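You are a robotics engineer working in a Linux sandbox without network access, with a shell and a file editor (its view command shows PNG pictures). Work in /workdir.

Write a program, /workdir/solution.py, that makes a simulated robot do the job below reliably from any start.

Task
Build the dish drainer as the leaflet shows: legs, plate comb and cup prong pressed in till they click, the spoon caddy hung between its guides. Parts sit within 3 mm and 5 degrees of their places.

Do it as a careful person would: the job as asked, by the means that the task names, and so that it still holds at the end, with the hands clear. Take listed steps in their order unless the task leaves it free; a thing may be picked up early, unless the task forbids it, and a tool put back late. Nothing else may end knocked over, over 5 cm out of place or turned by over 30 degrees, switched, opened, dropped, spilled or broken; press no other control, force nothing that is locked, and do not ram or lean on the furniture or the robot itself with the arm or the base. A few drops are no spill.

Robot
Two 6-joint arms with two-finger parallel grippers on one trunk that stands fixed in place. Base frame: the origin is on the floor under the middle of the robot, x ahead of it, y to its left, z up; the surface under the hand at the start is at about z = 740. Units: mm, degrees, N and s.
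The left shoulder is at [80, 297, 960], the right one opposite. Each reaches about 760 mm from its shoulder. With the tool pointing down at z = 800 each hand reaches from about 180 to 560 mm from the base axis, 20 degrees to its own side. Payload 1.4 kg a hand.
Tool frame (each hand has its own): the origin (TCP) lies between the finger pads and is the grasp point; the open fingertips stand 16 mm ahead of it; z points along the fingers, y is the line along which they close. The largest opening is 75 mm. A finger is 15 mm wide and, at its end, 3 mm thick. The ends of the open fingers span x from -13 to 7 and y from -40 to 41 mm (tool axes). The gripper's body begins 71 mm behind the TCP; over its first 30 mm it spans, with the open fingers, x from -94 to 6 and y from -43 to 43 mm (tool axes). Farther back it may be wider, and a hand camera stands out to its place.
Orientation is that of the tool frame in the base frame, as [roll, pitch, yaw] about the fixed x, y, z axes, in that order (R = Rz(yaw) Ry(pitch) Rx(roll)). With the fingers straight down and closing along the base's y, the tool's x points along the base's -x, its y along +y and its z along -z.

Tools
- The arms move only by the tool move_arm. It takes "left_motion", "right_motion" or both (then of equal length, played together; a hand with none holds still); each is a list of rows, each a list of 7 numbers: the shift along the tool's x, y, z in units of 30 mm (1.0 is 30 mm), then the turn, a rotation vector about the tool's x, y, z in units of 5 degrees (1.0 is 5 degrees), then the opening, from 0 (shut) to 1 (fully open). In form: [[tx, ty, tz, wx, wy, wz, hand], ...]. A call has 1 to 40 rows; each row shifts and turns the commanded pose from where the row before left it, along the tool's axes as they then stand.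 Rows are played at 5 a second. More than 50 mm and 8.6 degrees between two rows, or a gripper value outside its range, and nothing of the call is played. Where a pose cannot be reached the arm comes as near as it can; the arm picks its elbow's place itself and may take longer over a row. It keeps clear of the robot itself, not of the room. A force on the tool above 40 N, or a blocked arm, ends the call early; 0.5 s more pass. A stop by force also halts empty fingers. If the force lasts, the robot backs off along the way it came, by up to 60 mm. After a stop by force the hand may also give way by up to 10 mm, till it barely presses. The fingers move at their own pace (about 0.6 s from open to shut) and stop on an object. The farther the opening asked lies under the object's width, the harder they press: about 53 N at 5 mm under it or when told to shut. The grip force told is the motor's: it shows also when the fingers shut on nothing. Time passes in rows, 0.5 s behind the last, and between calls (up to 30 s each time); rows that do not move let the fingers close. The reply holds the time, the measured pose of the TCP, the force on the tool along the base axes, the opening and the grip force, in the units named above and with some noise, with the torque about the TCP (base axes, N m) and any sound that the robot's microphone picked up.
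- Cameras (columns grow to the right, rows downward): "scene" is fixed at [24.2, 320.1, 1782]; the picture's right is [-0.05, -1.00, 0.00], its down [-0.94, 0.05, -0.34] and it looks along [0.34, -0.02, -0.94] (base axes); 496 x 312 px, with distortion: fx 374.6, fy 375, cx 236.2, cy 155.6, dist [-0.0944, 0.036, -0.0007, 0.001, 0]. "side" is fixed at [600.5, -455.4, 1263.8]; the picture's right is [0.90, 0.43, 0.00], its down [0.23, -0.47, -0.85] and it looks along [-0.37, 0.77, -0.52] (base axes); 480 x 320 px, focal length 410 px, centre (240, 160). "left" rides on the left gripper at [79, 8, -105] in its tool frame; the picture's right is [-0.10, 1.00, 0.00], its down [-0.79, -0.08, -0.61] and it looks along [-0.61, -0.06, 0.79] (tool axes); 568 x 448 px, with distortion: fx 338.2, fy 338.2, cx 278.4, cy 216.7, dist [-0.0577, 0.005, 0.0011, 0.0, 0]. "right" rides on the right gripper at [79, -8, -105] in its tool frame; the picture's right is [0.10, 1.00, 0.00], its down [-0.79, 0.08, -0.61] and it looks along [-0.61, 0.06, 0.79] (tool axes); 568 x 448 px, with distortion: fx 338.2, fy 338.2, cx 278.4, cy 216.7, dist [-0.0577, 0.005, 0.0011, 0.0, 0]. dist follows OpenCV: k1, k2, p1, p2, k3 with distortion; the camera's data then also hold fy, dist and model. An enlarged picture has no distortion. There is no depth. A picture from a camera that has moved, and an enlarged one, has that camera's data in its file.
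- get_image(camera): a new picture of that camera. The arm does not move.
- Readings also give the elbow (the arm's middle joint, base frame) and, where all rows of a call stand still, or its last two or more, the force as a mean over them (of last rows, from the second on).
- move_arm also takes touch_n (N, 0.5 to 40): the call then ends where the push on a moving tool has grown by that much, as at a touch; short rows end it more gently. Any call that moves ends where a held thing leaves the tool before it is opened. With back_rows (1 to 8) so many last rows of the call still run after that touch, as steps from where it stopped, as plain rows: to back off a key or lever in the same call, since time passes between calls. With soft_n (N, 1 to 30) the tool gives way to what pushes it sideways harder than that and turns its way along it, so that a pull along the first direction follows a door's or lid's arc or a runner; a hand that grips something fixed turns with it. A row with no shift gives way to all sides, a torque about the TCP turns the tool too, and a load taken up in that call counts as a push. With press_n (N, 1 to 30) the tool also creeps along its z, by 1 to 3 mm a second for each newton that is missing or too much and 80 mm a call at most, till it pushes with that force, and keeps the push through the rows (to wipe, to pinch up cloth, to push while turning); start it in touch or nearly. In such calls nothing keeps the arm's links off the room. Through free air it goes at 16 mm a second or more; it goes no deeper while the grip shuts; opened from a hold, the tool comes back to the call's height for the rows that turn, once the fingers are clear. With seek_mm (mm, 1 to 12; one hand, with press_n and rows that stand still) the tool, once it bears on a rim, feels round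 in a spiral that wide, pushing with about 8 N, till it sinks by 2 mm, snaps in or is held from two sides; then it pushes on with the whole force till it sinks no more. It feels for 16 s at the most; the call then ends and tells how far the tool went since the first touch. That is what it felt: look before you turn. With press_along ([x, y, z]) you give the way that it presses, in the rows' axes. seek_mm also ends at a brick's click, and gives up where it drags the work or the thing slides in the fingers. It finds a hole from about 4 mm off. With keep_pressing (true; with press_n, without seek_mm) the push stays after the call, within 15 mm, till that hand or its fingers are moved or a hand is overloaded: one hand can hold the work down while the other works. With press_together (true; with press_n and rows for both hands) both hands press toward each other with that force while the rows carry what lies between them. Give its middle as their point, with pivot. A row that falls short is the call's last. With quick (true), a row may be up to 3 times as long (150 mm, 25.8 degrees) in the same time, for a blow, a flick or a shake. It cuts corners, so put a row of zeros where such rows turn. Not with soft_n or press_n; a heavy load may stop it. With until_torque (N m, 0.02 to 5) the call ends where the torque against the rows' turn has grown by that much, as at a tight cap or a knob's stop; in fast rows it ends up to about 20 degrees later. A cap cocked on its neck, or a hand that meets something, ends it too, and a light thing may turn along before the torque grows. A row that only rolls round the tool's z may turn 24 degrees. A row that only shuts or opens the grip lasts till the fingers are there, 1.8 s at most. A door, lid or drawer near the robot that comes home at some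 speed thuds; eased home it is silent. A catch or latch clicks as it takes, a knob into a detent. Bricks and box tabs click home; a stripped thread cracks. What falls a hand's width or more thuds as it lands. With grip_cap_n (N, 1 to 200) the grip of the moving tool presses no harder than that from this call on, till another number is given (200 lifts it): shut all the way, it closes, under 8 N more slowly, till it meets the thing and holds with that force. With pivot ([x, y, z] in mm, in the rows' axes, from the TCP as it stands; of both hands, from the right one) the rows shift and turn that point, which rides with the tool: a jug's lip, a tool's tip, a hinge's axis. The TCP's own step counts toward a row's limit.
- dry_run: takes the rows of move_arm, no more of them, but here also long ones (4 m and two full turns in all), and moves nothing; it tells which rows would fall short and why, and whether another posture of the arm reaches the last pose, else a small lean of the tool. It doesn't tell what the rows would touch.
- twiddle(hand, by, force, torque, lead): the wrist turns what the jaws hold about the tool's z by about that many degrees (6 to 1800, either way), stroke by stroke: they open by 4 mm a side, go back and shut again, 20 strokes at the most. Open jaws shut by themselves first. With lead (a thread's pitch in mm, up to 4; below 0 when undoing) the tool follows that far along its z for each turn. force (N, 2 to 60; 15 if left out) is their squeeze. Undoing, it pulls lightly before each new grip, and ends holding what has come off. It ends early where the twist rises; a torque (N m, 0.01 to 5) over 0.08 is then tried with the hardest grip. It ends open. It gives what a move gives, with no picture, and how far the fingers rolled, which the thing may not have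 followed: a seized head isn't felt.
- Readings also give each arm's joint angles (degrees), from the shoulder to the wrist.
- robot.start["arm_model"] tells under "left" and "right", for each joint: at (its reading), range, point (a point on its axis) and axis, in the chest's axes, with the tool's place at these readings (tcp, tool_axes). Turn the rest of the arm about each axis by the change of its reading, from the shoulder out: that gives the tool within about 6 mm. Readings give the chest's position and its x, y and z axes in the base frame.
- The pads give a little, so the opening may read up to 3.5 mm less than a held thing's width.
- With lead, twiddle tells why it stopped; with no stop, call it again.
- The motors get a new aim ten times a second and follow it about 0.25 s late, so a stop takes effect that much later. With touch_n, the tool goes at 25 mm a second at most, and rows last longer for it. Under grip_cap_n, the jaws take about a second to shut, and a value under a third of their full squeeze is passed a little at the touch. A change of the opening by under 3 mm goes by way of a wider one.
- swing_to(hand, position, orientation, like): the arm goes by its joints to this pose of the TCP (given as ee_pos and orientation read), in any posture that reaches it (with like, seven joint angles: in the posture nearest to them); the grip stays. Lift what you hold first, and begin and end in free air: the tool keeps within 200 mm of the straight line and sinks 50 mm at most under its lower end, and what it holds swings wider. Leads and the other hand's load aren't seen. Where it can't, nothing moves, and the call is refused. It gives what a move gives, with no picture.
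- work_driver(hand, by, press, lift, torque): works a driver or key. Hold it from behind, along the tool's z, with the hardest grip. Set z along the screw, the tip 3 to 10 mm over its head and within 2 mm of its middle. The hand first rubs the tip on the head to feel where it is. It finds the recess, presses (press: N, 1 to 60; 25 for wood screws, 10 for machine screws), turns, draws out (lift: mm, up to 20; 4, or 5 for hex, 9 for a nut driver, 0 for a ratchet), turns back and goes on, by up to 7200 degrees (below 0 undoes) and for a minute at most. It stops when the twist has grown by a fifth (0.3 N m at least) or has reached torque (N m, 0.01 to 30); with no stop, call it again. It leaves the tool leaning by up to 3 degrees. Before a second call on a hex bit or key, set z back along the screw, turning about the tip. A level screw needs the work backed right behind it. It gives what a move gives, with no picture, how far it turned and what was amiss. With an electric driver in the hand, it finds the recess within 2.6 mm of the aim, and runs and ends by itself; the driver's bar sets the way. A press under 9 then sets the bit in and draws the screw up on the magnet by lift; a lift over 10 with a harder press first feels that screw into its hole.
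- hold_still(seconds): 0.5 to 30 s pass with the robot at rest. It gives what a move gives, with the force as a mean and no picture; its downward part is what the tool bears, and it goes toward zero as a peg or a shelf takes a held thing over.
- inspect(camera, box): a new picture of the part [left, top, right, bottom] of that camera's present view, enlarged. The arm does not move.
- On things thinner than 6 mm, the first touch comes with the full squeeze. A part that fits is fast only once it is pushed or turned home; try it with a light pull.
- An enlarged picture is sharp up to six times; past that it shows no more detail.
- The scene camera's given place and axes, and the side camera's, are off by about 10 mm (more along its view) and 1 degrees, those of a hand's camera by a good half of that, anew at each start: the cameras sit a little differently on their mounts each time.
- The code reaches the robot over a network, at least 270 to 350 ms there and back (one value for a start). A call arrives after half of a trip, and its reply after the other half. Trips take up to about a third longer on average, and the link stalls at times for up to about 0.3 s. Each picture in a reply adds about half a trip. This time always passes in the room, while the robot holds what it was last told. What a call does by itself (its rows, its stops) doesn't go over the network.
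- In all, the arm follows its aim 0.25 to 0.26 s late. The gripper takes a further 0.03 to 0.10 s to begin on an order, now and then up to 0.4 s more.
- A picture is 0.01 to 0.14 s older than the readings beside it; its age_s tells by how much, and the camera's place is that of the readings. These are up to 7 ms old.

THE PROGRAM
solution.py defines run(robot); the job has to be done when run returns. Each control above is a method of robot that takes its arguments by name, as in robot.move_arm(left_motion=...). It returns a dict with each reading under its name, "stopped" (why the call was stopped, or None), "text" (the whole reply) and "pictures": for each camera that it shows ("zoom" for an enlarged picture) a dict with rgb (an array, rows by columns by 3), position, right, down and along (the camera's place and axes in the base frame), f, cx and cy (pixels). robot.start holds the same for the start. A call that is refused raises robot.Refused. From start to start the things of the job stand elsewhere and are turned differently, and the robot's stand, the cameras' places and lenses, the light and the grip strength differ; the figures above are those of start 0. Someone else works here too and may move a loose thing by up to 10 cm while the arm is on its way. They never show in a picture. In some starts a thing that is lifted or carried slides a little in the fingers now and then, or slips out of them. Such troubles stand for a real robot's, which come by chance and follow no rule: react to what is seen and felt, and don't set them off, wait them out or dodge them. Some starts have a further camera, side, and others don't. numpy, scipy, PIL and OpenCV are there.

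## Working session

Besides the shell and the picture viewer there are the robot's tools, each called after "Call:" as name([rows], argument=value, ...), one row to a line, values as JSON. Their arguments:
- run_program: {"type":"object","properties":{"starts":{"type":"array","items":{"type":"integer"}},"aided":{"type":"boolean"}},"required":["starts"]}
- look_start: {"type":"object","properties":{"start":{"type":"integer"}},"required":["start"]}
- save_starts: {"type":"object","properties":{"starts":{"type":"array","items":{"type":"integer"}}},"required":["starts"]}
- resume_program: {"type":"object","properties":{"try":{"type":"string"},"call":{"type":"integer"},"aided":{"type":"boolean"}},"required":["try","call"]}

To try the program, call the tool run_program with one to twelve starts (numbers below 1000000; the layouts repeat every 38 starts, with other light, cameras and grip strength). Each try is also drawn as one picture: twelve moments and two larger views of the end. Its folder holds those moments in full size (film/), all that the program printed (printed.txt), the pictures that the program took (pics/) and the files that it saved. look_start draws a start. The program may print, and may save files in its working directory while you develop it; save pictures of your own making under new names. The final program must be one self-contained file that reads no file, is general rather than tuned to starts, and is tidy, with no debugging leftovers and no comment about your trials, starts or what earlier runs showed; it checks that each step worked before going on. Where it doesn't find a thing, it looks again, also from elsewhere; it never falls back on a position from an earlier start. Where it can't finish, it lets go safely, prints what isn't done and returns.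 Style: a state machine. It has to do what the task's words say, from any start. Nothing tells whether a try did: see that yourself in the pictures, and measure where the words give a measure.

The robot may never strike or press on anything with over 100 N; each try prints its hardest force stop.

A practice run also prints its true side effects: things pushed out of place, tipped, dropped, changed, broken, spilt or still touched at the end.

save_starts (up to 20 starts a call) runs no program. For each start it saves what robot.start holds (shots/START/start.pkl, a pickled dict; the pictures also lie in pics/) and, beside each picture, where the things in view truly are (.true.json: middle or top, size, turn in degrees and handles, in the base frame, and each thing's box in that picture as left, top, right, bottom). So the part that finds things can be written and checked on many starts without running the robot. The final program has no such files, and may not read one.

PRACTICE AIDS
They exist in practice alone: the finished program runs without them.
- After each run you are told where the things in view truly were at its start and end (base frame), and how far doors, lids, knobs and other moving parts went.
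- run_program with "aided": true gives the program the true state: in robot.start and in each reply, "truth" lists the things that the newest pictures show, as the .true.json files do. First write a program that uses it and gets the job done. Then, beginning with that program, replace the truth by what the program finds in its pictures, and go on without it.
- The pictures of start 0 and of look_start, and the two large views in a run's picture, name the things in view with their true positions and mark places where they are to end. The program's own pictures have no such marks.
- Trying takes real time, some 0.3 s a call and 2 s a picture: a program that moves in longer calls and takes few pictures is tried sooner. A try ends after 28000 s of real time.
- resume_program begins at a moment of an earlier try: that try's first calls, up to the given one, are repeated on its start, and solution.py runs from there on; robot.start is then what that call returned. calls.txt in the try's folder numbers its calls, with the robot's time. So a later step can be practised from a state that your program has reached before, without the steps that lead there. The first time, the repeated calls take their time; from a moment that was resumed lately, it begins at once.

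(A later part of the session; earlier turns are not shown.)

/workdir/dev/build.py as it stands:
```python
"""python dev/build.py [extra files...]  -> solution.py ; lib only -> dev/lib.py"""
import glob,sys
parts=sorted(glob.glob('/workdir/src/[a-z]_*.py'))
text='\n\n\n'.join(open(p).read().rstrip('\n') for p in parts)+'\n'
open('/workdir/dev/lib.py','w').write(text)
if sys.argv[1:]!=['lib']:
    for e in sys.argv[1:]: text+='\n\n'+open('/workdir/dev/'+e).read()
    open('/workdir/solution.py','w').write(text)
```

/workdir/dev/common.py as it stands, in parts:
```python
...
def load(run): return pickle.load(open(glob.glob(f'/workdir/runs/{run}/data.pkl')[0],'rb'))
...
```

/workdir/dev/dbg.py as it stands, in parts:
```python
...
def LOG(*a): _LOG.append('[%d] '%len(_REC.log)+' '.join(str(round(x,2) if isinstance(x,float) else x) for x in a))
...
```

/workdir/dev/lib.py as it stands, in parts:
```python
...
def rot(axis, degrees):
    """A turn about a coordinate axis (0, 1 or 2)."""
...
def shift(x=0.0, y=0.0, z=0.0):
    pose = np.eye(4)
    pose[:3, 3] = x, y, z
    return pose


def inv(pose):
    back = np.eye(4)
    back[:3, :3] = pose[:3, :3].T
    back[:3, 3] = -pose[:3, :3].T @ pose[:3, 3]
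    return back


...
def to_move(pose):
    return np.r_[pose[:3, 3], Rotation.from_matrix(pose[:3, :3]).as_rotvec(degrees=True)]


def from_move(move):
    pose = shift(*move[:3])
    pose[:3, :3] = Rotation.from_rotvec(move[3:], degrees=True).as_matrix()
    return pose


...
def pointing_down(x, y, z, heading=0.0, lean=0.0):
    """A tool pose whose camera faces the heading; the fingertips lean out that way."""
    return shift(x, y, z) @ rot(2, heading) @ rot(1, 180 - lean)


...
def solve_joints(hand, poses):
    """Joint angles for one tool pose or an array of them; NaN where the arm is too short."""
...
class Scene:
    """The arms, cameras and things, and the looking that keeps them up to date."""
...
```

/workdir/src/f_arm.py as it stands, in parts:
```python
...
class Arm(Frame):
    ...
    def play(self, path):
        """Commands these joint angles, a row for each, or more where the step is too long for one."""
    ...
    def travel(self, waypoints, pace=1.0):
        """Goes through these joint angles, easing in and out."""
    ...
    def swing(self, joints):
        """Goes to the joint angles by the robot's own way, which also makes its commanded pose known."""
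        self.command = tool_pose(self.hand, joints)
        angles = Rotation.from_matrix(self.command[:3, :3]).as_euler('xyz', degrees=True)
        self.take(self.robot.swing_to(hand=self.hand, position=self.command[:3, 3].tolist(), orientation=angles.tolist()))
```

```bash
cd /workdir/runs && f(){ sed 's/  */ /g;s/\[ /[/g'; }; echo == 11; grep -v " see " 011_start11/log.txt | sed -n '7,36p' | f; echo == 16;  grep -v " see " 011_start16/log.txt | awk '/PLAN/{n++} n==3||n>=5' | head -70| f
```

```text
== 11
[19] fingers True 0.5 [82.7 8.1 -107.6 -28.9 -31.3 91.3]
[21] [10.7 -0.8 1.1 -0.5 0. -0.8 2.4 1.6 0. ]
[21] PLAN leg left 0.57 25.0 [0. 0. 46.] 19
[25] pick err [-0.2 2.3 -2.5 0. -0.3 -0.3]
[27] pick err [0.9 2. 1.3 0. 0.2 -0.3]
[28] width 17.6 [-1.3 1.8 0.6] [2.5 2.1 2.2 -0.1 0.5 -0.2]
[30] in hand [-0.7 -0. -1.7 0. -0. 0.2] [-0.4 0.1 -1.5] 17.6 [0. -0.8 -0.8 0.6 0.2 -0. ]
[34] seen [2.5 3.5 35.9 0.4 -0.7 0. ] F [1.1 -0.6 0.5] lag [0.2 0.6 -0.7 0. 0.2 -0.1] w 17.6
[35] near [0.2 0.7 27.3 0. 0.1 0. ] F [2.9 -2.4 0.9] lag [0.1 0.9 -0.1 -0.1 -0.1 0.2] w 17.6
[36] seen [0. 2. 26.8 0.1 -0.1 -0. ] F [2.9 -2.4 0.9] lag [0.1 0.9 -0.1 -0.1 -0.1 0.2] w 17.6
[37] near [-1.5 0.8 22.3 -0.4 0.2 -0.1] F [-0.2 -0.2 -0.5] lag [0.2 1. -0.3 0.2 -0.2 0.3] w 17.6
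[38] seen [-1.9 -0.4 23. -0.6 0.1 0.3] F [-0.2 -0.2 -0.5] lag [0.2 1. -0.3 0.2 -0.2 0.3] w 17.6
[39] near [1. 2.1 13.9 0. -0.2 -0.2] F [-4.1 2.4 -0.2] lag [0.1 0.8 -0.7 0.4 -0.3 0.2] w 17.6
[40] seen [1.2 2.5 14.1 -0.1 -0.3 -0.2] F [-4.1 2.4 -0.2] lag [0.1 0.8 -0.7 0.4 -0.3 0.2] w 17.6
[41] down [-2.8 -2.7 13.6 -0.5 0.6 -0. ] F [0.6 0.3 2.8] lag [0. 0.8 -0.2 -0.2 -0.1 -0.1] w 17.6
[42] seen [-3.5 -2.2 13.9 -0.6 0.6 -0.1] F [0.6 0.3 2.8] lag [0. 0.8 -0.2 -0.2 -0.1 -0.1] w 17.6
[43] shaken [-4.2 -2.6 14.3 -0.4 1.1 -0.3] F [0.8 -1. 0.6] lag [-0. 0.5 0.3 0.1 0.4 -0.2] w 17.6
[44] seen [-4.1 -3.1 14.4 -0.6 1.1 -0.2] F [0.8 -1. 0.6] lag [-0. 0.5 0.3 0.1 0.4 -0.2] w 17.6
[45] shaken [-4.1 -3.8 14.1 -0.7 1. -0.1] F [-1.1 -0.2 1.2] lag [-0. 0.3 0.6 0. 0.2 -0.1] w 17.6
[46] seen [-4.5 -3.6 14.2 -0.7 1. -0.1] F [-1.1 -0.2 1.2] lag [-0. 0.3 0.6 0. 0.2 -0.1] w 17.6
[47] shaken [-3. -1.4 14.9 -0.2 0.8 -0.1] F [-1.4 0.4 0.5] lag [-0. 0.5 0.5 -0.5 0.4 0. ] w 17.6
[48] seen [-2.9 -1.6 15. -0.2 0.8 -0.1] F [-1.4 0.4 0.5] lag [-0. 0.5 0.5 -0.5 0.4 0. ] w 17.6
[51] left [-3. -1.5 13.3 -0.4 0.8 -0.1] F [-1.1 0.6 -0.7] lag [-0. -0.3 0.2 0.2 0. 0. ] w 33.5
[51] PLAN leg left 0.14 18.0 [0. 0. 46.] 19
[55] pick err [-2.1 0.7 -2.3 -0.2 -0.1 -0.1]
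[57] pick err [-0.6 0.6 -0.3 -0. -0.4 -0.1]
[58] width 17.6 [-0.6 0.6 0.4] [-0.4 -0. 0. -0. -0.4 -0.1]
[60] in hand [0.3 -0.1 0.6 -0.3 0.3 0.2] [-0.6 0.4 -0.7] 17.6 [0. -0.5 -0.4 0.4 0.1 -0.1]
[64] seen [-0.3 0.5 39.9 0.1 0.2 -0. ] F [0.4 -0.8 0.4] lag [0. 0.7 0.3 -0.2 0.4 -0.3] w 17.6
[65] near [0.1 1.3 26.5 0.2 -0. -0.1] F [0.3 -0.3 0.4] lag [0. 0.6 0.4 -0.4 0.3 -0.1] w 17.6
== 16
[78] PLAN leg right 0.03 10.0 [0. 0. 46.] 19
[83] pick err [0.7 -1.5 0.2 0. 0. 0.2]
[85] pick err [0.7 -1.4 -1.4 0.1 0.1 0.1]
[86] width 17.6 [-0.3 0. 1.1] [1.6 -1.7 -0.2 -0. 0.3 0.2]
[88] in hand [-1.7 0.1 0.2 -0.6 -0.4 -0.1] [-0.8 -0.8 -1.3] 17.6 [0.1 -0.9 -0.3 0.2 0. 0. ]
[92] seen [-3.6 -0.1 39.7 0.1 0. -0.2] F [0.2 1.2 0.9] lag [0.5 1.1 -0.4 -0. -0.4 0.2] w 17.6
[93] near [-2.6 -0.7 27.8 0. -0.1 -0.2] F [-0.9 -2. 0.1] lag [0.4 1. -0.1 -0.2 -0.2 0.3] w 17.6
[94] seen [-2.9 -0.8 27.6 0. -0. -0.3] F [-0.9 -2. 0.1] lag [0.4 1. -0.1 -0.2 -0.2 0.3] w 17.6
[95] near [0.1 -3.9 25.5 -0.7 -0.5 -0.3] F [1.2 -1.1 0.5] lag [0.3 1.3 -0.2 -0.1 0. 0.1] w 17.6
[96] seen [0.4 -3.8 25.5 -0.7 -0.6 -0.3] F [1.2 -1.1 0.5] lag [0.3 1.3 -0.2 -0.1 0. 0.1] w 17.6
[97] near [-2. -1.3 18.3 -0.3 -0.1 -0.1] F [-0.9 -0.3 1.6] lag [0.2 1. -0.3 -0. 0.1 0.1] w 17.6
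[98] seen [-2.1 -1.1 18.2 -0.2 -0.1 -0.2] F [-0.9 -0.3 1.6] lag [0.2 1. -0.3 -0. 0.1 0.1] w 17.6
[99] down [-0.8 -2.7 16.3 -0.5 -0.3 -0.1] F [-1.4 -0.9 2.4] lag [0.2 1.5 0.2 -0.7 0.1 0.2] w 17.6
[100] seen [-0.7 -2.8 16.5 -0.5 -0.3 -0.1] F [-1.4 -0.9 2.4] lag [0.2 1.5 0.2 -0.7 0.1 0.2] w 17.6
[101] shaken [-0.6 -2.8 16.3 -0.5 -0.2 -0.1] F [-1.8 -1.9 2.2] lag [0.1 1. 0.3 -1. 0.2 0.1] w 17.6
[102] seen [-0.4 -2.9 16.5 -0.6 -0.2 -0.1] F [-1.8 -1.9 2.2] lag [0.1 1. 0.3 -1. 0.2 0.1] w 17.6
[103] shaken [0.7 -2.4 16.7 -0.6 0.1 0.2] F [0.6 -0.9 4.6] lag [-0. 0.8 0.7 -1.3 0.4 0.2] w 17.6
[104] seen [0.1 -3. 16.7 -0.6 0.1 0.1] F [0.6 -0.9 4.6] lag [-0. 0.8 0.7 -1.3 0.4 0.2] w 17.6
[105] shaken [0.6 -2.8 16.9 -0.8 0. 0.2] F [0.2 1.4 4. ] lag [-0. 1. 0.5 -1.1 0.5 0.2] w 17.6
[106] seen [0.2 -3.2 16.8 -0.8 0.1 0.1] F [0.2 1.4 4. ] lag [-0. 1. 0.5 -1.1 0.5 0.2] w 17.6
[108] extra {'heard': 'thud'}
[109] left [1.7 -5.7 16.5 -1.3 -0.3 0. ] F [-1.3 -1.8 -1.3] lag [0.1 -1.2 -0.1 -0. -0. 0.1] w 33.6
[137] PLAN basket left 1.54 10.0 [0. -88.2 49. ] 3.5
[142] pick err [-0.6 1.5 2.4 -0.1 0.3 -0.2]
[144] pick err [-1. 1.1 1.7 0.1 -0.2 -0.1]
[145] width 3.6 [-0.1 0.2 1.4] [-1.9 0.4 2.3 0.3 -0.2 -0.3]
[147] in hand [1.5 -0.2 -3.6 -1. 0.1 -0.7] [-0.1 0. -4.2] 3.6 [0.3 -1.7 -0.7 -0.8 0. 0.2]
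[151] settled [3.8 -4.3 29.6 -1.6 -0.6 -0.1] F [0.6 -1. -2.1] lag [0.4 -0.7 -0.6 -0.1 -1.1 0.1] w 3.6
[152] settled [2.2 -2.2 32.8 -0.7 -0.2 -0.2] F [1.4 -0.9 -1.4] lag [0.4 -0.7 -0.9 0.1 -1.2 0. ] w 3.6
[153] settled [0. -3.5 36.6 -0.2 -0. 0.3] F [0.3 0. -2.4] lag [-0. -0.4 -1. 0.1 -1. -0.1] w 3.6
[154] seen [-0.5 -2.4 35.3 -0.3 -0. 0.1] F [0.3 0. -2.4] lag [-0. -0.4 -1. 0.1 -1. -0.1] w 3.6
[155] near [1.6 -1.1 23.4 -0.4 -0.2 -0.2] F [-0.1 0. -0.4] lag [0.1 0.1 -0.3 -0.5 -1.3 -0.2] w 3.6
[156] seen [3.9 -2.9 24.4 -0.5 -0. 0. ] F [-0.1 0. -0.4] lag [0.1 0.1 -0.3 -0.5 -1.3 -0.2] w 3.6
[157] near [2.5 -1.8 17.2 -0.4 -0.4 -0.1] F [-1.7 0.6 -2.1] lag [0.1 0.2 -0.8 -0.5 -1.2 -0.1] w 3.6
[158] seen [1.2 -1.7 17.3 -0.4 -0.3 -0.1] F [-1.7 0.6 -2.1] lag [0.1 0.2 -0.8 -0.5 -1.2 -0.1] w 3.6
[159] near [1.1 -1.1 16.9 -0.4 -0.3 -0.2] F [2.3 0.8 3.2] lag [0.1 -0.1 0.3 -1.3 -1.1 -0.4] w 3.6
[160] seen [0.7 -1.3 17. -0.4 -0.3 -0.2] F [2.3 0.8 3.2] lag [0.1 -0.1 0.3 -1.3 -1.1 -0.4] w 3.6
[161] down [0.3 -1.3 16.9 -0.4 -0.2 -0.2] F [1.5 1.3 9.1] lag [0. 0.9 1.4 -2.9 -1.1 -0.5] w 3.6
[162] seen [0.6 -1.3 16.8 -0.3 -0.2 -0.2] F [1.5 1.3 9.1] lag [0. 0.9 1.4 -2.9 -1.1 -0.5] w 3.6
[163] shaken [0.2 -1. 16.9 0.2 0.3 -0.1] F [-3.4 0.9 4.9] lag [-0.1 1. 0.3 -2.2 -0.8 -0.4] w 3.6
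[164] seen [0.3 -0.9 17.2 0.2 0.3 -0.1] F [-3.4 0.9 4.9] lag [-0.1 1. 0.3 -2.2 -0.8 -0.4] w 3.6
[165] shaken [-3.6 1.4 17.3 0.4 1.2 -0.4] F [-0.4 1.3 4.9] lag [0.1 1.1 0.3 -1.3 -0.9 -0.4] w 3.6
[166] seen [-1.8 1.1 17. 0.4 1.3 -0.4] F [-0.4 1.3 4.9] lag [0.1 1.1 0.3 -1.3 -0.9 -0.4] w 3.6
[167] shaken [-7.2 3. 17.5 0.9 1.8 -0.3] F [-0.6 0.8 6.1] lag [-0. 1. 0.1 -0.4 -0.7 -0.4] w 3.6
[168] seen [-5.9 2.3 17. 0.9 -0.2 -0.2] F [-0.6 0.8 6.1] lag [-0. 1. 0.1 -0.4 -0.7 -0.4] w 3.6
[171] left [-7.2 2. 16.5 -0.4 0. -0.2] F [-1.2 0.3 -1.2] lag [0.1 -0.6 -0.9 0.3 0.2 -0. ] w 19.7
[171] PLAN comb left 4.43 35.0 [0. 0. 36.] 40
[175] pick err [3. -1. 3.2 0. 0.5 -0.1]
[177] pick err [4.8 -1.6 6.6 0.5 0.5 -0.5]
[178] width 39.1 [-2.3 1.8 -0.1] [1.8 -1.3 3.9 0.8 0.2 -0.4]
[180] in hand [-4.4 -0.5 -6. -0.5 -0.2 0.7] [-2.9 1.9 0.5] 39.1 [0.1 3.5 -3.8 3.2 0. -0. ]
[181] extra {'stopped': 'stopped in row 2 (left hand): the force on the tool passed its limit at 40 N (the readings are from after the stop); the commanded pose is now the measured one'}
[181] Traceback (most recent call last):
 File "solution.py", line 1090, in run
 try: _run(_REC)
 ~~~~^^^^^^
 File "solution.py", line 1043, in run
 do(P.direct(part,[(S.basket,BASKET_PLACES[part.name])]),part,d,f)
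 ~~^^^^^^^^^^^^^^^^^^^^^^^^^^^^^^^^^^^^^^^^^^^^^^^^^^^^^^^^^^^^^^^
 File "solution.py", line 1035, in do
 last[0]=c.arm;pick(S,P,c.arm,part,c.grasp);insert(S,P,c.arm,part,c.support,c.seat,depth,forces)
 ~~~~~~^^^^^^^^^^^^^^^^^^^^^^^^^^^^^^^^^^^^^^^^^^^^^^
 File "solution.py", line 1001, in insert
 arm.travel(P.route(arm,arm.joints_for(T(HOVER))));S.look(arm.camera,ctx);trim=arm.trim
 ~~~~~~~~~~^^^^^^^^^^^^^^^^^^^^^^^^^^^^^^^^^^^^^^^
 File "solution.py", line 746, in travel
 self.play(np.transpose([np.interp(times, rows, column) for column in waypoints.T]) + self.trim)
 ~~~~~~~~~^^^^^^^^^^^^^^^^^^^^^^^^^^^^^^^^^^^^^^^^^^^^^^^^^^^^^^^^^^^^^^^^^^^^^^^^^^^^^^^^^^^^^^
 File "solution.py", line 731, in play
 raise Setback(reply['stopped'])
```

View /workdir/runs/011_start23/film.png

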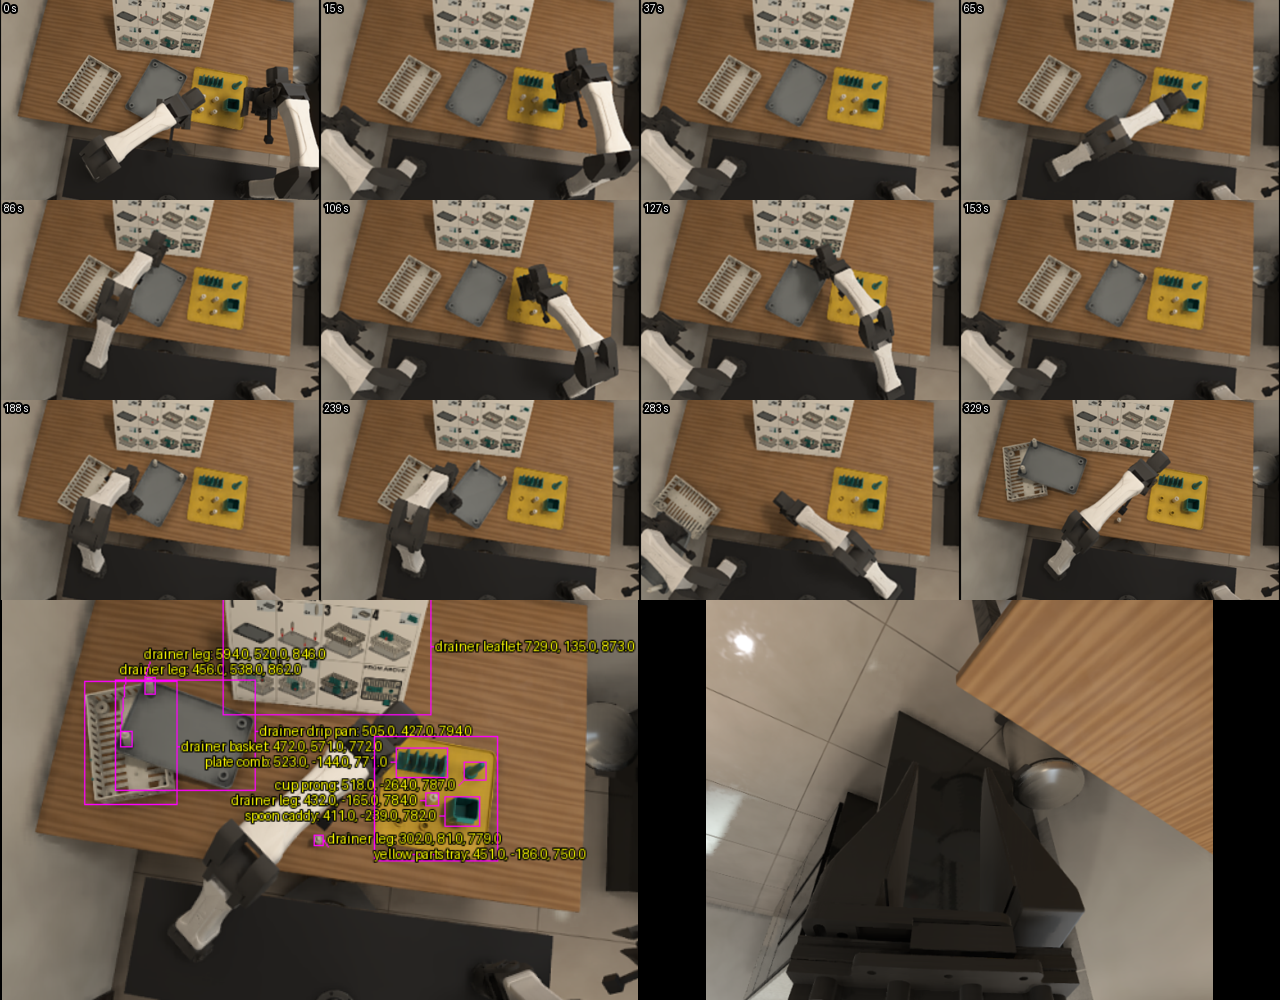

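```bash
cd /workdir/runs && f(){ sed 's/  */ /g;s/\[ /[/g'; }; awk '/PLAN/{n++} n==2||n==3' 011_start23/log.txt | sed 's/ F .*//' | sed -n '28,62p' | f; cd ../dev; python - <<'EOF'
import pickle
L=pickle.load(open('../runs/011_start16/rec.pkl','rb'))['log']
for i in (175,178,180): print(L[i][2]['text'][:900].replace('\n',' | '),'\n')
EOF
cat > x2.py <<'EOF'
def run(robot):
    S=Scene(robot);L,R=S.arms
    R.swing(solve_joints('right',pointing_down(170,-500,980,-60,10)))
    q=solve_joints('left',pointing_down(560,100,880,-22,25));L.travel([q]);L.play([q]*3)
    A=np.array([.8,1.6,1.5,.9,.9,.9])
    for s in np.r_[np.linspace(0,1,9)[1:],np.linspace(1,-1,17)[1:],np.linspace(-1,1,17)[1:],1,1]:
        L.play([q+A*s]*2);LOG('%5.2f'%s,' '.join('%5.2f'%x for x in L.joints-q),'|',' '.join('%5.2f'%x for x in L.lag),'|',L.reply['left_joint angles'])
EOF
python build.py x2.py dbg.py
```

```text
[67] seen [-1.5 -2.1 22.4 -0.1 0.1 -0.2]
[68] near [-2. -0.2 16.3 -0. 0.2 -0.3]
[69] see right pan ok 0.50/258 0.51/257 0.51/257 [0.1 0.3 0.3 0.1 -0. -0. ]
[69] see right leg ok 0.63/76 [-0. 0. 0. -0. 0. 0.]
[69] seen [-2.3 -0. 16.1 0. 0.3 -0.3]
[70] down [-1.4 -0.4 14.1 -0.1 0.1 -0.3]
[71] see right pan ok 0.51/260 0.51/258 0.52/257 [0. 0. -0.1 0. -0. 0. ]
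[71] see right leg ok 0.61/77 [-0. 0. 0. -0. 0. 0.]
[71] seen [-1.4 -0.3 14.2 -0.1 0.1 -0.3]
[72] shaken [-0.8 -0.3 7.3 0.3 0.1 -0.1]
[73] see right pan ok 0.50/250 0.52/249 0.52/247 [1.4 0.1 0.3 0.1 -0.2 -0.1]
[73] see right leg ok 0.64/65 [-0. 0. -0. 0. 0. 0.]
[73] seen [-0.2 0.8 6.8 0.5 0.1 -0. ]
[74] push 4 [-1.7 3.4 2.4 0.9 0.4 0. ]
[75] extra {'heard': 'snap'}
[75] push 8 [-0.8 3. 2. 0.7 0.3 0. ]
[76] see right pan ok 0.51/244 0.49/240 0.49/240 [0.2 0.8 -0.1 0.2 0. -0.1]
[76] see right leg ok 0.69/61 [-0. -0. -0. 0. 0. 0.]
[76] seen [-1.2 3.4 2.4 0.8 0.5 0.1]
[77] eased [-2.5 3.1 1.6 0.8 0.4 0. ]
[80] see right pan ok 0.52/232 0.53/232 0.52/232 [-0.1 -2.8 -0.1 -0.2 0.1 -0.4]
[80] see right leg ok 0.65/91 [-0.4 1. 0.5 2.2 1.6 0. ]
[80] left [-2.5 4. 1.7 2.9 2. -0. ]
[80] PLAN leg left 0.49 25.0 [0. 0. 46.] 19
[83] see left leg NO 0.09/91 0.12/90 0.31/82 [0. 0. 0. 0. 0. 0.]
[83] see left tray ok 0.46/251 0.53/251 0.53/250 [-0.5 1. 0.8 0.4 0.4 0.2]
[83] see left pan ok 0.41/26 0.65/30 [-0.2 -4. -0. 0. 0. -0. ]
[85] see left leg NO 0.10/97 0.13/115 0.31/71 [0. 0. 0. 0. 0. 0.]
[85] see left tray ok 0.48/246 0.54/250 0.53/252 [-0.1 -0.6 -0. 0. 0.2 -0.1]
[85] see left pan ok 0.61/62 [-0.9 -1.3 0.6 -0. 0.1 0.6]
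[85] pick err [0.3 1.5 -1. 0.1 -0.1 -0.3]
[87] see left leg NO 0.17/97 0.19/100 0.23/36 [0. 0. 0. 0. 0. 0.]
[87] see left tray NO 0.39/241 0.39/241 0.39/241 [0. 0. 0. 0. 0. 0.]
[87] see left pan ok 0.61/68 [2.1 2.1 0.3 0.7 -0.2 -0.6]
[87] pick err [-0. 0.2 -2. 0.3 0. -0.4]
time: 321.6 | left_ee_pos: [505.5, -116.8, 787.1] | left_orientation: [174.6, 39.0, 86.5] | left_contact_force: [-0.4, 0.7, 0.9] | left_moment: [0.03, -0.01, 0.0] | left_grip_width: 63.6 | left_grasp_force: 0.1 | left_joint angles: [38.5, 70.9, 0.0, 41.6, 38.1, 62.7, -45.7] | left_elbow: [271.0, 132.1, 1046.0] | right_ee_pos: [170.7, -500.6, 980.8] | right_orientation: [180.0, 10.3, 120.2] | right_contact_force: [0.6, -1.4, 0.2] | right_moment: [0.03, 0.0, 0.0] | right_grip_width: 33.6 | right_grasp_force: 0.0 | right_joint angles: [-61.0, -9.3, 0.0, 112.1, 67.0, 89.8, -1.2] | right_elbow: [49.0, -279.9, 1221.0] | left joints allow a turn about the tool's z of: [70.0, -30.0] | chest position: [0.1, -0.1, 960.0] | chest axes: [[1.0, 0.0, 0.0], [0.0, 1.0, 0.0], [0.0, 0.0, 1.0]] 

time: 327.0 | left_ee_pos: [509.4, -121.2, 882.3] | left_orientation: [171.8, 40.7, 84.4] | left_contact_force: [-2.9, 1.9, 0.5] | left_moment: [-0.01, -0.01, 0.03] | left_grip_width: 39.1 | left_grasp_force: 49.8 | left_joint angles: [38.6, 68.4, 0.0, 26.0, 53.5, 62.4, -45.9] | left_elbow: [266.9, 134.0, 1056.9] | right_ee_pos: [170.7, -500.6, 980.8] | right_orientation: [180.0, 10.3, 120.2] | right_contact_force: [1.0, -0.3, -0.4] | right_moment: [-0.01, -0.02, 0.02] | right_grip_width: 33.6 | right_grasp_force: 0.0 | right_joint angles: [-61.0, -9.3, 0.0, 112.1, 67.0, 89.8, -1.2] | right_elbow: [49.0, -279.9, 1221.0] | left joints allow a turn about the tool's z of: [70.0, 0.0] | chest position: [0.1, -0.1, 960.0] | chest axes: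 [[1.0, 0.0, 0.0], [0.0, 1.0, 0.0], [0.0, 0.0, 1.0]] 

time: 329.1 | left_ee_pos: [476.5, -95.1, 806.7] | left_orientation: [-175.3, 33.1, 92.2] | left_contact_force: [4.0, -3.0, -0.5] | left_moment: [0.01, -0.03, 0.01] | left_grip_width: 39.1 | left_grasp_force: 50.0 | left_joint angles: [38.6, 71.8, 0.0, 32.8, 56.2, 62.2, -45.8] | left_elbow: [272.1, 131.0, 1042.8] | right_ee_pos: [170.7, -500.6, 980.7] | right_orientation: [180.0, 10.3, 120.2] | right_contact_force: [0.2, 0.6, -0.1] | right_moment: [0.03, -0.01, -0.04] | right_grip_width: 33.6 | right_grasp_force: 0.0 | right_joint angles: [-61.0, -9.3, 0.0, 112.1, 67.0, 89.8, -1.2] | right_elbow: [49.0, -279.9, 1221.0] | left joints allow a turn about the tool's z of: [70.0, -10.0] | chest position: [0.1, -0.1, 960.0] | chest axes: [[1.0, 0.0, 0.0], [0.0, 1.0, 0.0], [0.0, 0.0, 1.0]] | stops so far: 1, the hardest at 40 N | stopped in row 2 (left hand): the force on the tool passed its limit at 40 N (the readings are from after t 
```

Call:
run_program(starts=[24], aided=true)

```text
start 24: the program ran to its end; ended at 60 s after 45 calls; force stops 0; side effects: none; picture: runs/012_start24/film.png
truly, at the start (base frame, mm): drainer drip pan middle [510.0, 93.0, 751.0], turned -1.0 degrees; drainer basket middle [512.0, 410.0, 772.0], turned 114.0 degrees; spoon caddy middle [519.0, -292.0, 782.0], turned 101.0 degrees; drainer leg middle [481.0, -155.0, 784.0], turned 91.0 degrees; drainer leg middle [483.0, -215.0, 784.0], turned 91.0 degrees; drainer leg middle [541.0, -153.0, 784.0], turned 91.0 degrees; drainer leg middle [543.0, -213.0, 784.0], turned 91.0 degrees; plate comb middle [632.0, -186.0, 771.0], turned -89.0 degrees; cup prong middle [635.0, -306.0, 787.0], turned 91.0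 degrees; yellow parts tray middle [563.0, -233.0, 750.0], turned -89.0 degrees
truly, at the end (base frame, mm): drainer drip pan middle [510.0, 93.0, 751.0], turned -1.0 degrees; drainer basket middle [512.0, 410.0, 772.0], turned 114.0 degrees; spoon caddy middle [519.0, -292.0, 782.0], turned 101.0 degrees; drainer leg middle [481.0, -155.0, 784.0], turned 91.0 degrees; drainer leg middle [483.0, -215.0, 784.0], turned 91.0 degrees; drainer leg middle [541.0, -153.0, 784.0], turned 91.0 degrees; drainer leg middle [543.0, -213.0, 784.0], turned 91.0 degrees; plate comb middle [632.0, -186.0, 771.0], turned -89.0 degrees; cup prong middle [635.0, -306.0, 787.0], turned 91.0 degrees; drainer leaflet middle [797.0, 159.0, 873.0], turned -90.0 degrees; yellow parts tray middle [563.0, -233.0, 750.0], turned -89.0 degrees
calls 45 wall 33 cpu 1
```

```bash
cd /workdir/runs && cat 012_start24/log.txt
```

```text
[4]  0.12 -0.23 -0.66  0.63 -0.37  0.20 -0.21 |  0.33  0.86 -0.44  0.49 -0.08  0.32 | [22.0, 50.3, 0.0, 55.7, 48.6, 90.1, 0.0]
[5]  0.25 -0.03 -0.51  1.29 -0.58  0.21 -0.03 |  0.23  0.91 -0.92  0.80  0.01  0.25 | [21.8, 50.3, 0.0, 56.7, 48.2, 90.1, -0.1]
[6]  0.38  0.15 -0.24  1.08 -0.24  0.14  0.14 |  0.15  0.84 -0.52  0.58  0.20  0.20 | [21.6, 50.6, 0.0, 56.4, 48.7, 90.1, -0.3]
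[7]  0.50  0.18 -0.07  1.05  0.02  0.23  0.17 |  0.22  0.87 -0.30  0.43  0.22  0.28 | [21.6, 50.8, 0.0, 56.3, 48.9, 90.1, -0.4]
[8]  0.62  0.18  0.05  1.34  0.10  0.59  0.26 |  0.32  0.95 -0.41  0.46 -0.03  0.30 | [21.6, 50.9, 0.0, 56.5, 49.1, 90.5, -0.4]
[9]  0.75  0.36  0.55  1.53  0.62  0.53  0.43 |  0.24  0.65 -0.40  0.06  0.14  0.25 | [21.4, 51.4, 0.0, 56.7, 49.6, 90.4, -0.6]
[10]  0.88  0.49  0.63  1.59  0.47  0.65  0.64 |  0.21  0.77 -0.27  0.31  0.14  0.15 | [21.3, 51.5, 0.0, 56.9, 49.4, 90.5, -0.8]
[11]  1.00  0.73  0.63  1.61  0.65  0.56  0.87 |  0.07  0.97 -0.11  0.25  0.34  0.03 | [21.1, 51.5, 0.0, 56.9, 49.5, 90.5, -1.0]
[12]  0.88  0.66  1.10  0.76  1.42  0.59  0.80 |  0.04  0.30  0.55 -0.64  0.19 -0.02 | [21.1, 51.9, 0.0, 56.2, 50.2, 90.5, -1.0]
[13]  0.75  0.56  0.97  0.92  1.19  0.59  0.81 |  0.04  0.23  0.20 -0.52  0.09 -0.13 | [21.2, 51.9, 0.0, 56.1, 50.2, 90.5, -1.0]
[14]  0.62  0.47  1.07  0.92  0.90  0.58  0.81 |  0.03 -0.07  0.02 -0.33 -0.02 -0.25 | [21.3, 51.9, 0.0, 56.3, 49.8, 90.5, -1.0]
[15]  0.50  0.53  0.94  1.37  0.08  0.50  0.49 | -0.13 -0.14 -0.62  0.37 -0.05 -0.04 | [21.3, 51.8, 0.0, 56.7, 48.9, 90.5, -0.6]
[16]  0.38  0.42  0.84  0.89  0.37  0.51  0.48 | -0.12 -0.24 -0.32 -0.03 -0.17 -0.14 | [21.4, 51.7, 0.0, 56.1, 49.3, 90.5, -0.6]
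[17]  0.25  0.35  0.87  0.72  0.41  0.57  0.33 | -0.15 -0.47 -0.34 -0.18 -0.34 -0.10 | [21.4, 51.7, 0.0, 55.9, 49.3, 90.5, -0.6]
[18]  0.12  0.33  0.68  0.91 -0.40  0.31  0.21 | -0.23 -0.48 -0.72  0.51 -0.20 -0.10 | [21.5, 51.5, 0.0, 56.2, 48.5, 90.2, -0.4]
[19]  0.00  0.22  0.65 -0.51  0.55  0.35  0.11 | -0.22 -0.65  0.51 -0.55 -0.35 -0.11 | [21.5, 51.5, 0.0, 54.8, 49.4, 90.2, -0.3]
[20] -0.12  0.01  0.53 -0.15 -0.08  0.34 -0.08 | -0.11 -0.73 -0.04 -0.03 -0.45 -0.04 | [21.8, 51.4, 0.0, 55.0, 48.9, 90.3, -0.1]
[21] -0.25 -0.07  0.49 -0.08 -0.11  0.37 -0.16 | -0.13 -0.89 -0.29 -0.11 -0.60 -0.07 | [21.8, 51.4, 0.0, 55.0, 48.9, 90.2, -0.1]
[22] -0.38 -0.14  0.45 -0.48 -0.18 -0.14 -0.13 | -0.16 -1.05 -0.09 -0.16 -0.20 -0.21 | [21.9, 51.2, 0.0, 54.9, 48.7, 89.8, 0.0]
[23] -0.50 -0.41  0.24 -0.76 -0.28 -0.12 -0.37 |  0.01 -1.04  0.01 -0.17 -0.33 -0.08 | [22.2, 51.1, 0.0, 54.5, 48.6, 89.8, 0.2]
[24] -0.62 -0.48  0.07 -0.83 -0.35 -0.05 -0.52 | -0.02 -1.07 -0.11 -0.22 -0.51 -0.04 | [22.3, 50.9, 0.0, 54.4, 48.5, 89.8, 0.3]
[25] -0.75 -0.53 -0.08 -1.15 -0.38 -0.33 -0.74 | -0.07 -1.12  0.03 -0.30 -0.34  0.07 | [22.3, 50.8, 0.0, 54.1, 48.6, 89.6, 0.5]
[26] -0.88 -0.54 -0.19 -1.74 -0.18 -0.58 -0.84 | -0.16 -1.21  0.43 -0.61 -0.21  0.05 | [22.3, 50.7, 0.0, 53.6, 48.6, 89.3, 0.6]
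[27] -1.00 -0.67 -0.19 -1.77 -0.25 -0.46 -0.86 | -0.13 -1.41  0.27 -0.65 -0.44 -0.04 | [22.4, 50.7, 0.0, 53.5, 48.7, 89.4, 0.6]
[28] -0.88 -0.59 -0.86 -0.78 -1.17 -0.59 -0.79 | -0.11 -0.54 -0.53  0.38 -0.19  0.01 | [22.4, 49.9, 0.0, 54.5, 47.7, 89.4, 0.6]
[29] -0.75 -0.58 -1.07 -0.26 -1.28 -0.50 -0.79 | -0.02 -0.13 -0.86  0.60 -0.17  0.11 | [22.4, 49.8, 0.0, 55.0, 47.6, 89.4, 0.6]
[30] -0.62 -0.52 -1.00 -0.35 -0.85 -0.49 -0.82 |  0.02  0.00 -0.58  0.29 -0.08  0.26 | [22.3, 49.8, 0.0, 55.0, 48.0, 89.4, 0.6]
[31] -0.50 -0.46 -1.08 -0.21 -0.91 -0.21 -0.77 |  0.06  0.28 -0.54  0.46 -0.24  0.32 | [22.2, 49.8, 0.0, 55.0, 48.0, 89.6, 0.6]
[32] -0.38 -0.42 -1.08 -0.11 -0.72 -0.13 -0.74 |  0.12  0.48 -0.46  0.38 -0.20  0.40 | [22.2, 49.8, 0.0, 55.0, 48.2, 89.7, 0.5]
[33] -0.25 -0.38 -0.96 -0.23 -0.61 -0.16 -0.70 |  0.18  0.56 -0.14  0.39 -0.07  0.47 | [22.2, 49.8, 0.0, 55.1, 48.2, 89.8, 0.5]
[34] -0.12 -0.23 -1.01  0.59 -0.68 -0.23 -0.56 |  0.13  0.81 -0.78  0.57  0.12  0.45 | [22.0, 49.8, 0.0, 55.9, 48.2, 89.7, 0.4]
[35]  0.00 -0.15 -0.82  0.43 -0.11 -0.17 -0.50 |  0.15  0.82 -0.43  0.11  0.17  0.50 | [21.9, 50.1, 0.0, 55.6, 48.8, 89.7, 0.3]
[36]  0.12  0.05 -0.63  0.65 -0.01 -0.15 -0.32 |  0.05  0.83 -0.46  0.13  0.27  0.43 | [21.7, 50.3, 0.0, 55.7, 49.0, 89.7, 0.1]
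[37]  0.25 -0.03  0.11  0.27  0.32  0.34 -0.30 |  0.23  0.29  0.10 -0.09 -0.11  0.53 | [21.8, 50.9, 0.0, 55.5, 49.2, 90.2, 0.1]
[38]  0.38  0.04  0.07  1.12 -0.09  0.31 -0.24 |  0.26  0.53 -0.56  0.43  0.03  0.58 | [21.8, 50.9, 0.0, 56.4, 48.8, 90.2, 0.0]
[39]  0.50  0.08  0.04  1.31 -0.25  0.35 -0.11 |  0.32  0.76 -0.56  0.70  0.10  0.56 | [21.7, 51.0, 0.0, 56.4, 48.8, 90.2, -0.1]
[40]  0.62  0.25  0.18  1.49 -0.07  0.25  0.14 |  0.25  0.82 -0.56  0.63  0.31  0.43 | [21.5, 50.9, 0.0, 56.9, 48.7, 90.2, -0.3]
[41]  0.75  0.33  0.15  1.81  0.14  0.64  0.40 |  0.27  1.05 -0.68  0.54  0.04  0.28 | [21.5, 51.0, 0.0, 57.1, 49.0, 90.6, -0.6]
[42]  0.88  0.52  0.06  2.61 -0.08  0.57  0.58 |  0.18  1.34 -1.30  0.87  0.21  0.21 | [21.3, 51.0, 0.0, 57.7, 48.9, 90.5, -0.8]
[43]  1.00  0.59  0.38  2.49  0.32  0.65  0.65 |  0.21  1.22 -0.99  0.58  0.25  0.25 | [21.2, 51.2, 0.0, 57.7, 49.2, 90.5, -0.9]
[44]  1.00  0.62  0.38  2.46  0.35  0.64  0.67 |  0.18  1.22 -0.96  0.55  0.26  0.23 | [21.2, 51.2, 0.0, 57.8, 49.2, 90.5, -0.9]
[45]  1.00  0.61  0.35  2.53  0.30  0.65  0.67 |  0.19  1.25 -1.03  0.60  0.25  0.23 | [21.2, 51.2, 0.0, 57.8, 49.2, 90.5, -0.9]
```

```bash
cd /workdir/dev; cat > x2.py <<'EOF'
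def run(robot):
    S=Scene(robot);L,R=S.arms
    R.swing(solve_joints('right',pointing_down(170,-500,980,-60,10)))
    T=pointing_down(560,100,880,-22,25);q=solve_joints('left',T);L.travel([q]);L.play([q]*3)
    F=shift(*T[:3,3])@rot(2,-22);m=np.zeros(6)
    for name,d,n in (('z',[0,0,-2,0,0,0],14),('z',[0,0,-.4,0,0,0],8),('r',[.5,0,0,0,0,0],14),('r',[-.5,0,0,0,0,0],20),('t',[0,.5,0,0,0,0],12),('t',[0,-.5,0,0,0,0],16),('pitch',[0,0,0,0,.1,0],14)):
      for i in range(n):
        m=m+d;L.play([solve_joints('left',F@from_move(m)@inv(F)@T)]);LOG(name,' '.join('%.1f'%x for x in m[[0,1,2,4]]),'|',' '.join('%.1f'%x for x in to_move(inv(F)@L.read_pose@inv(T)@F)),'|',' '.join('%.2f'%x for x in (L.joints-q)[:5]))
EOF
python build.py x2.py dbg.py
```

```text
(no output)
```

Call:
run_program(starts=[24], aided=true)

```text
start 24: the program ran to its end; ended at 111 s after 101 calls; force stops 0; side effects: none; picture: runs/013_start24/film.png
truly, at the start (base frame, mm): drainer drip pan middle [510.0, 93.0, 751.0], turned -1.0 degrees; drainer basket middle [512.0, 410.0, 772.0], turned 114.0 degrees; spoon caddy middle [519.0, -292.0, 782.0], turned 101.0 degrees; drainer leg middle [481.0, -155.0, 784.0], turned 91.0 degrees; drainer leg middle [483.0, -215.0, 784.0], turned 91.0 degrees; drainer leg middle [541.0, -153.0, 784.0], turned 91.0 degrees; drainer leg middle [543.0, -213.0, 784.0], turned 91.0 degrees; plate comb middle [632.0, -186.0, 771.0], turned -89.0 degrees; cup prong middle [635.0, -306.0, 787.0], turned 91.0 degrees; yellow parts tray middle [563.0, -233.0, 750.0], turned -89.0 degrees
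truly, at the end (base frame, mm): drainer drip pan middle [510.0, 93.0, 751.0], turned -1.0 degrees; drainer basket middle [512.0, 410.0, 772.0], turned 114.0 degrees; spoon caddy middle [519.0, -292.0, 782.0], turned 101.0 degrees; drainer leg middle [481.0, -155.0, 784.0], turned 91.0 degrees; drainer leg middle [483.0, -215.0, 784.0], turned 91.0 degrees; drainer leg middle [541.0, -153.0, 784.0], turned 91.0 degrees; drainer leg middle [543.0, -213.0, 784.0], turned 91.0 degrees; plate comb middle [632.0, -186.0, 771.0], turned -89.0 degrees; cup prong middle [635.0, -306.0, 787.0], turned 91.0 degrees; drainer leaflet middle [797.0, 159.0, 873.0], turned -90.0 degrees; yellow parts tray middle [563.0, -233.0, 750.0], turned -89.0 degrees
calls 101 wall 59 cpu 1
```

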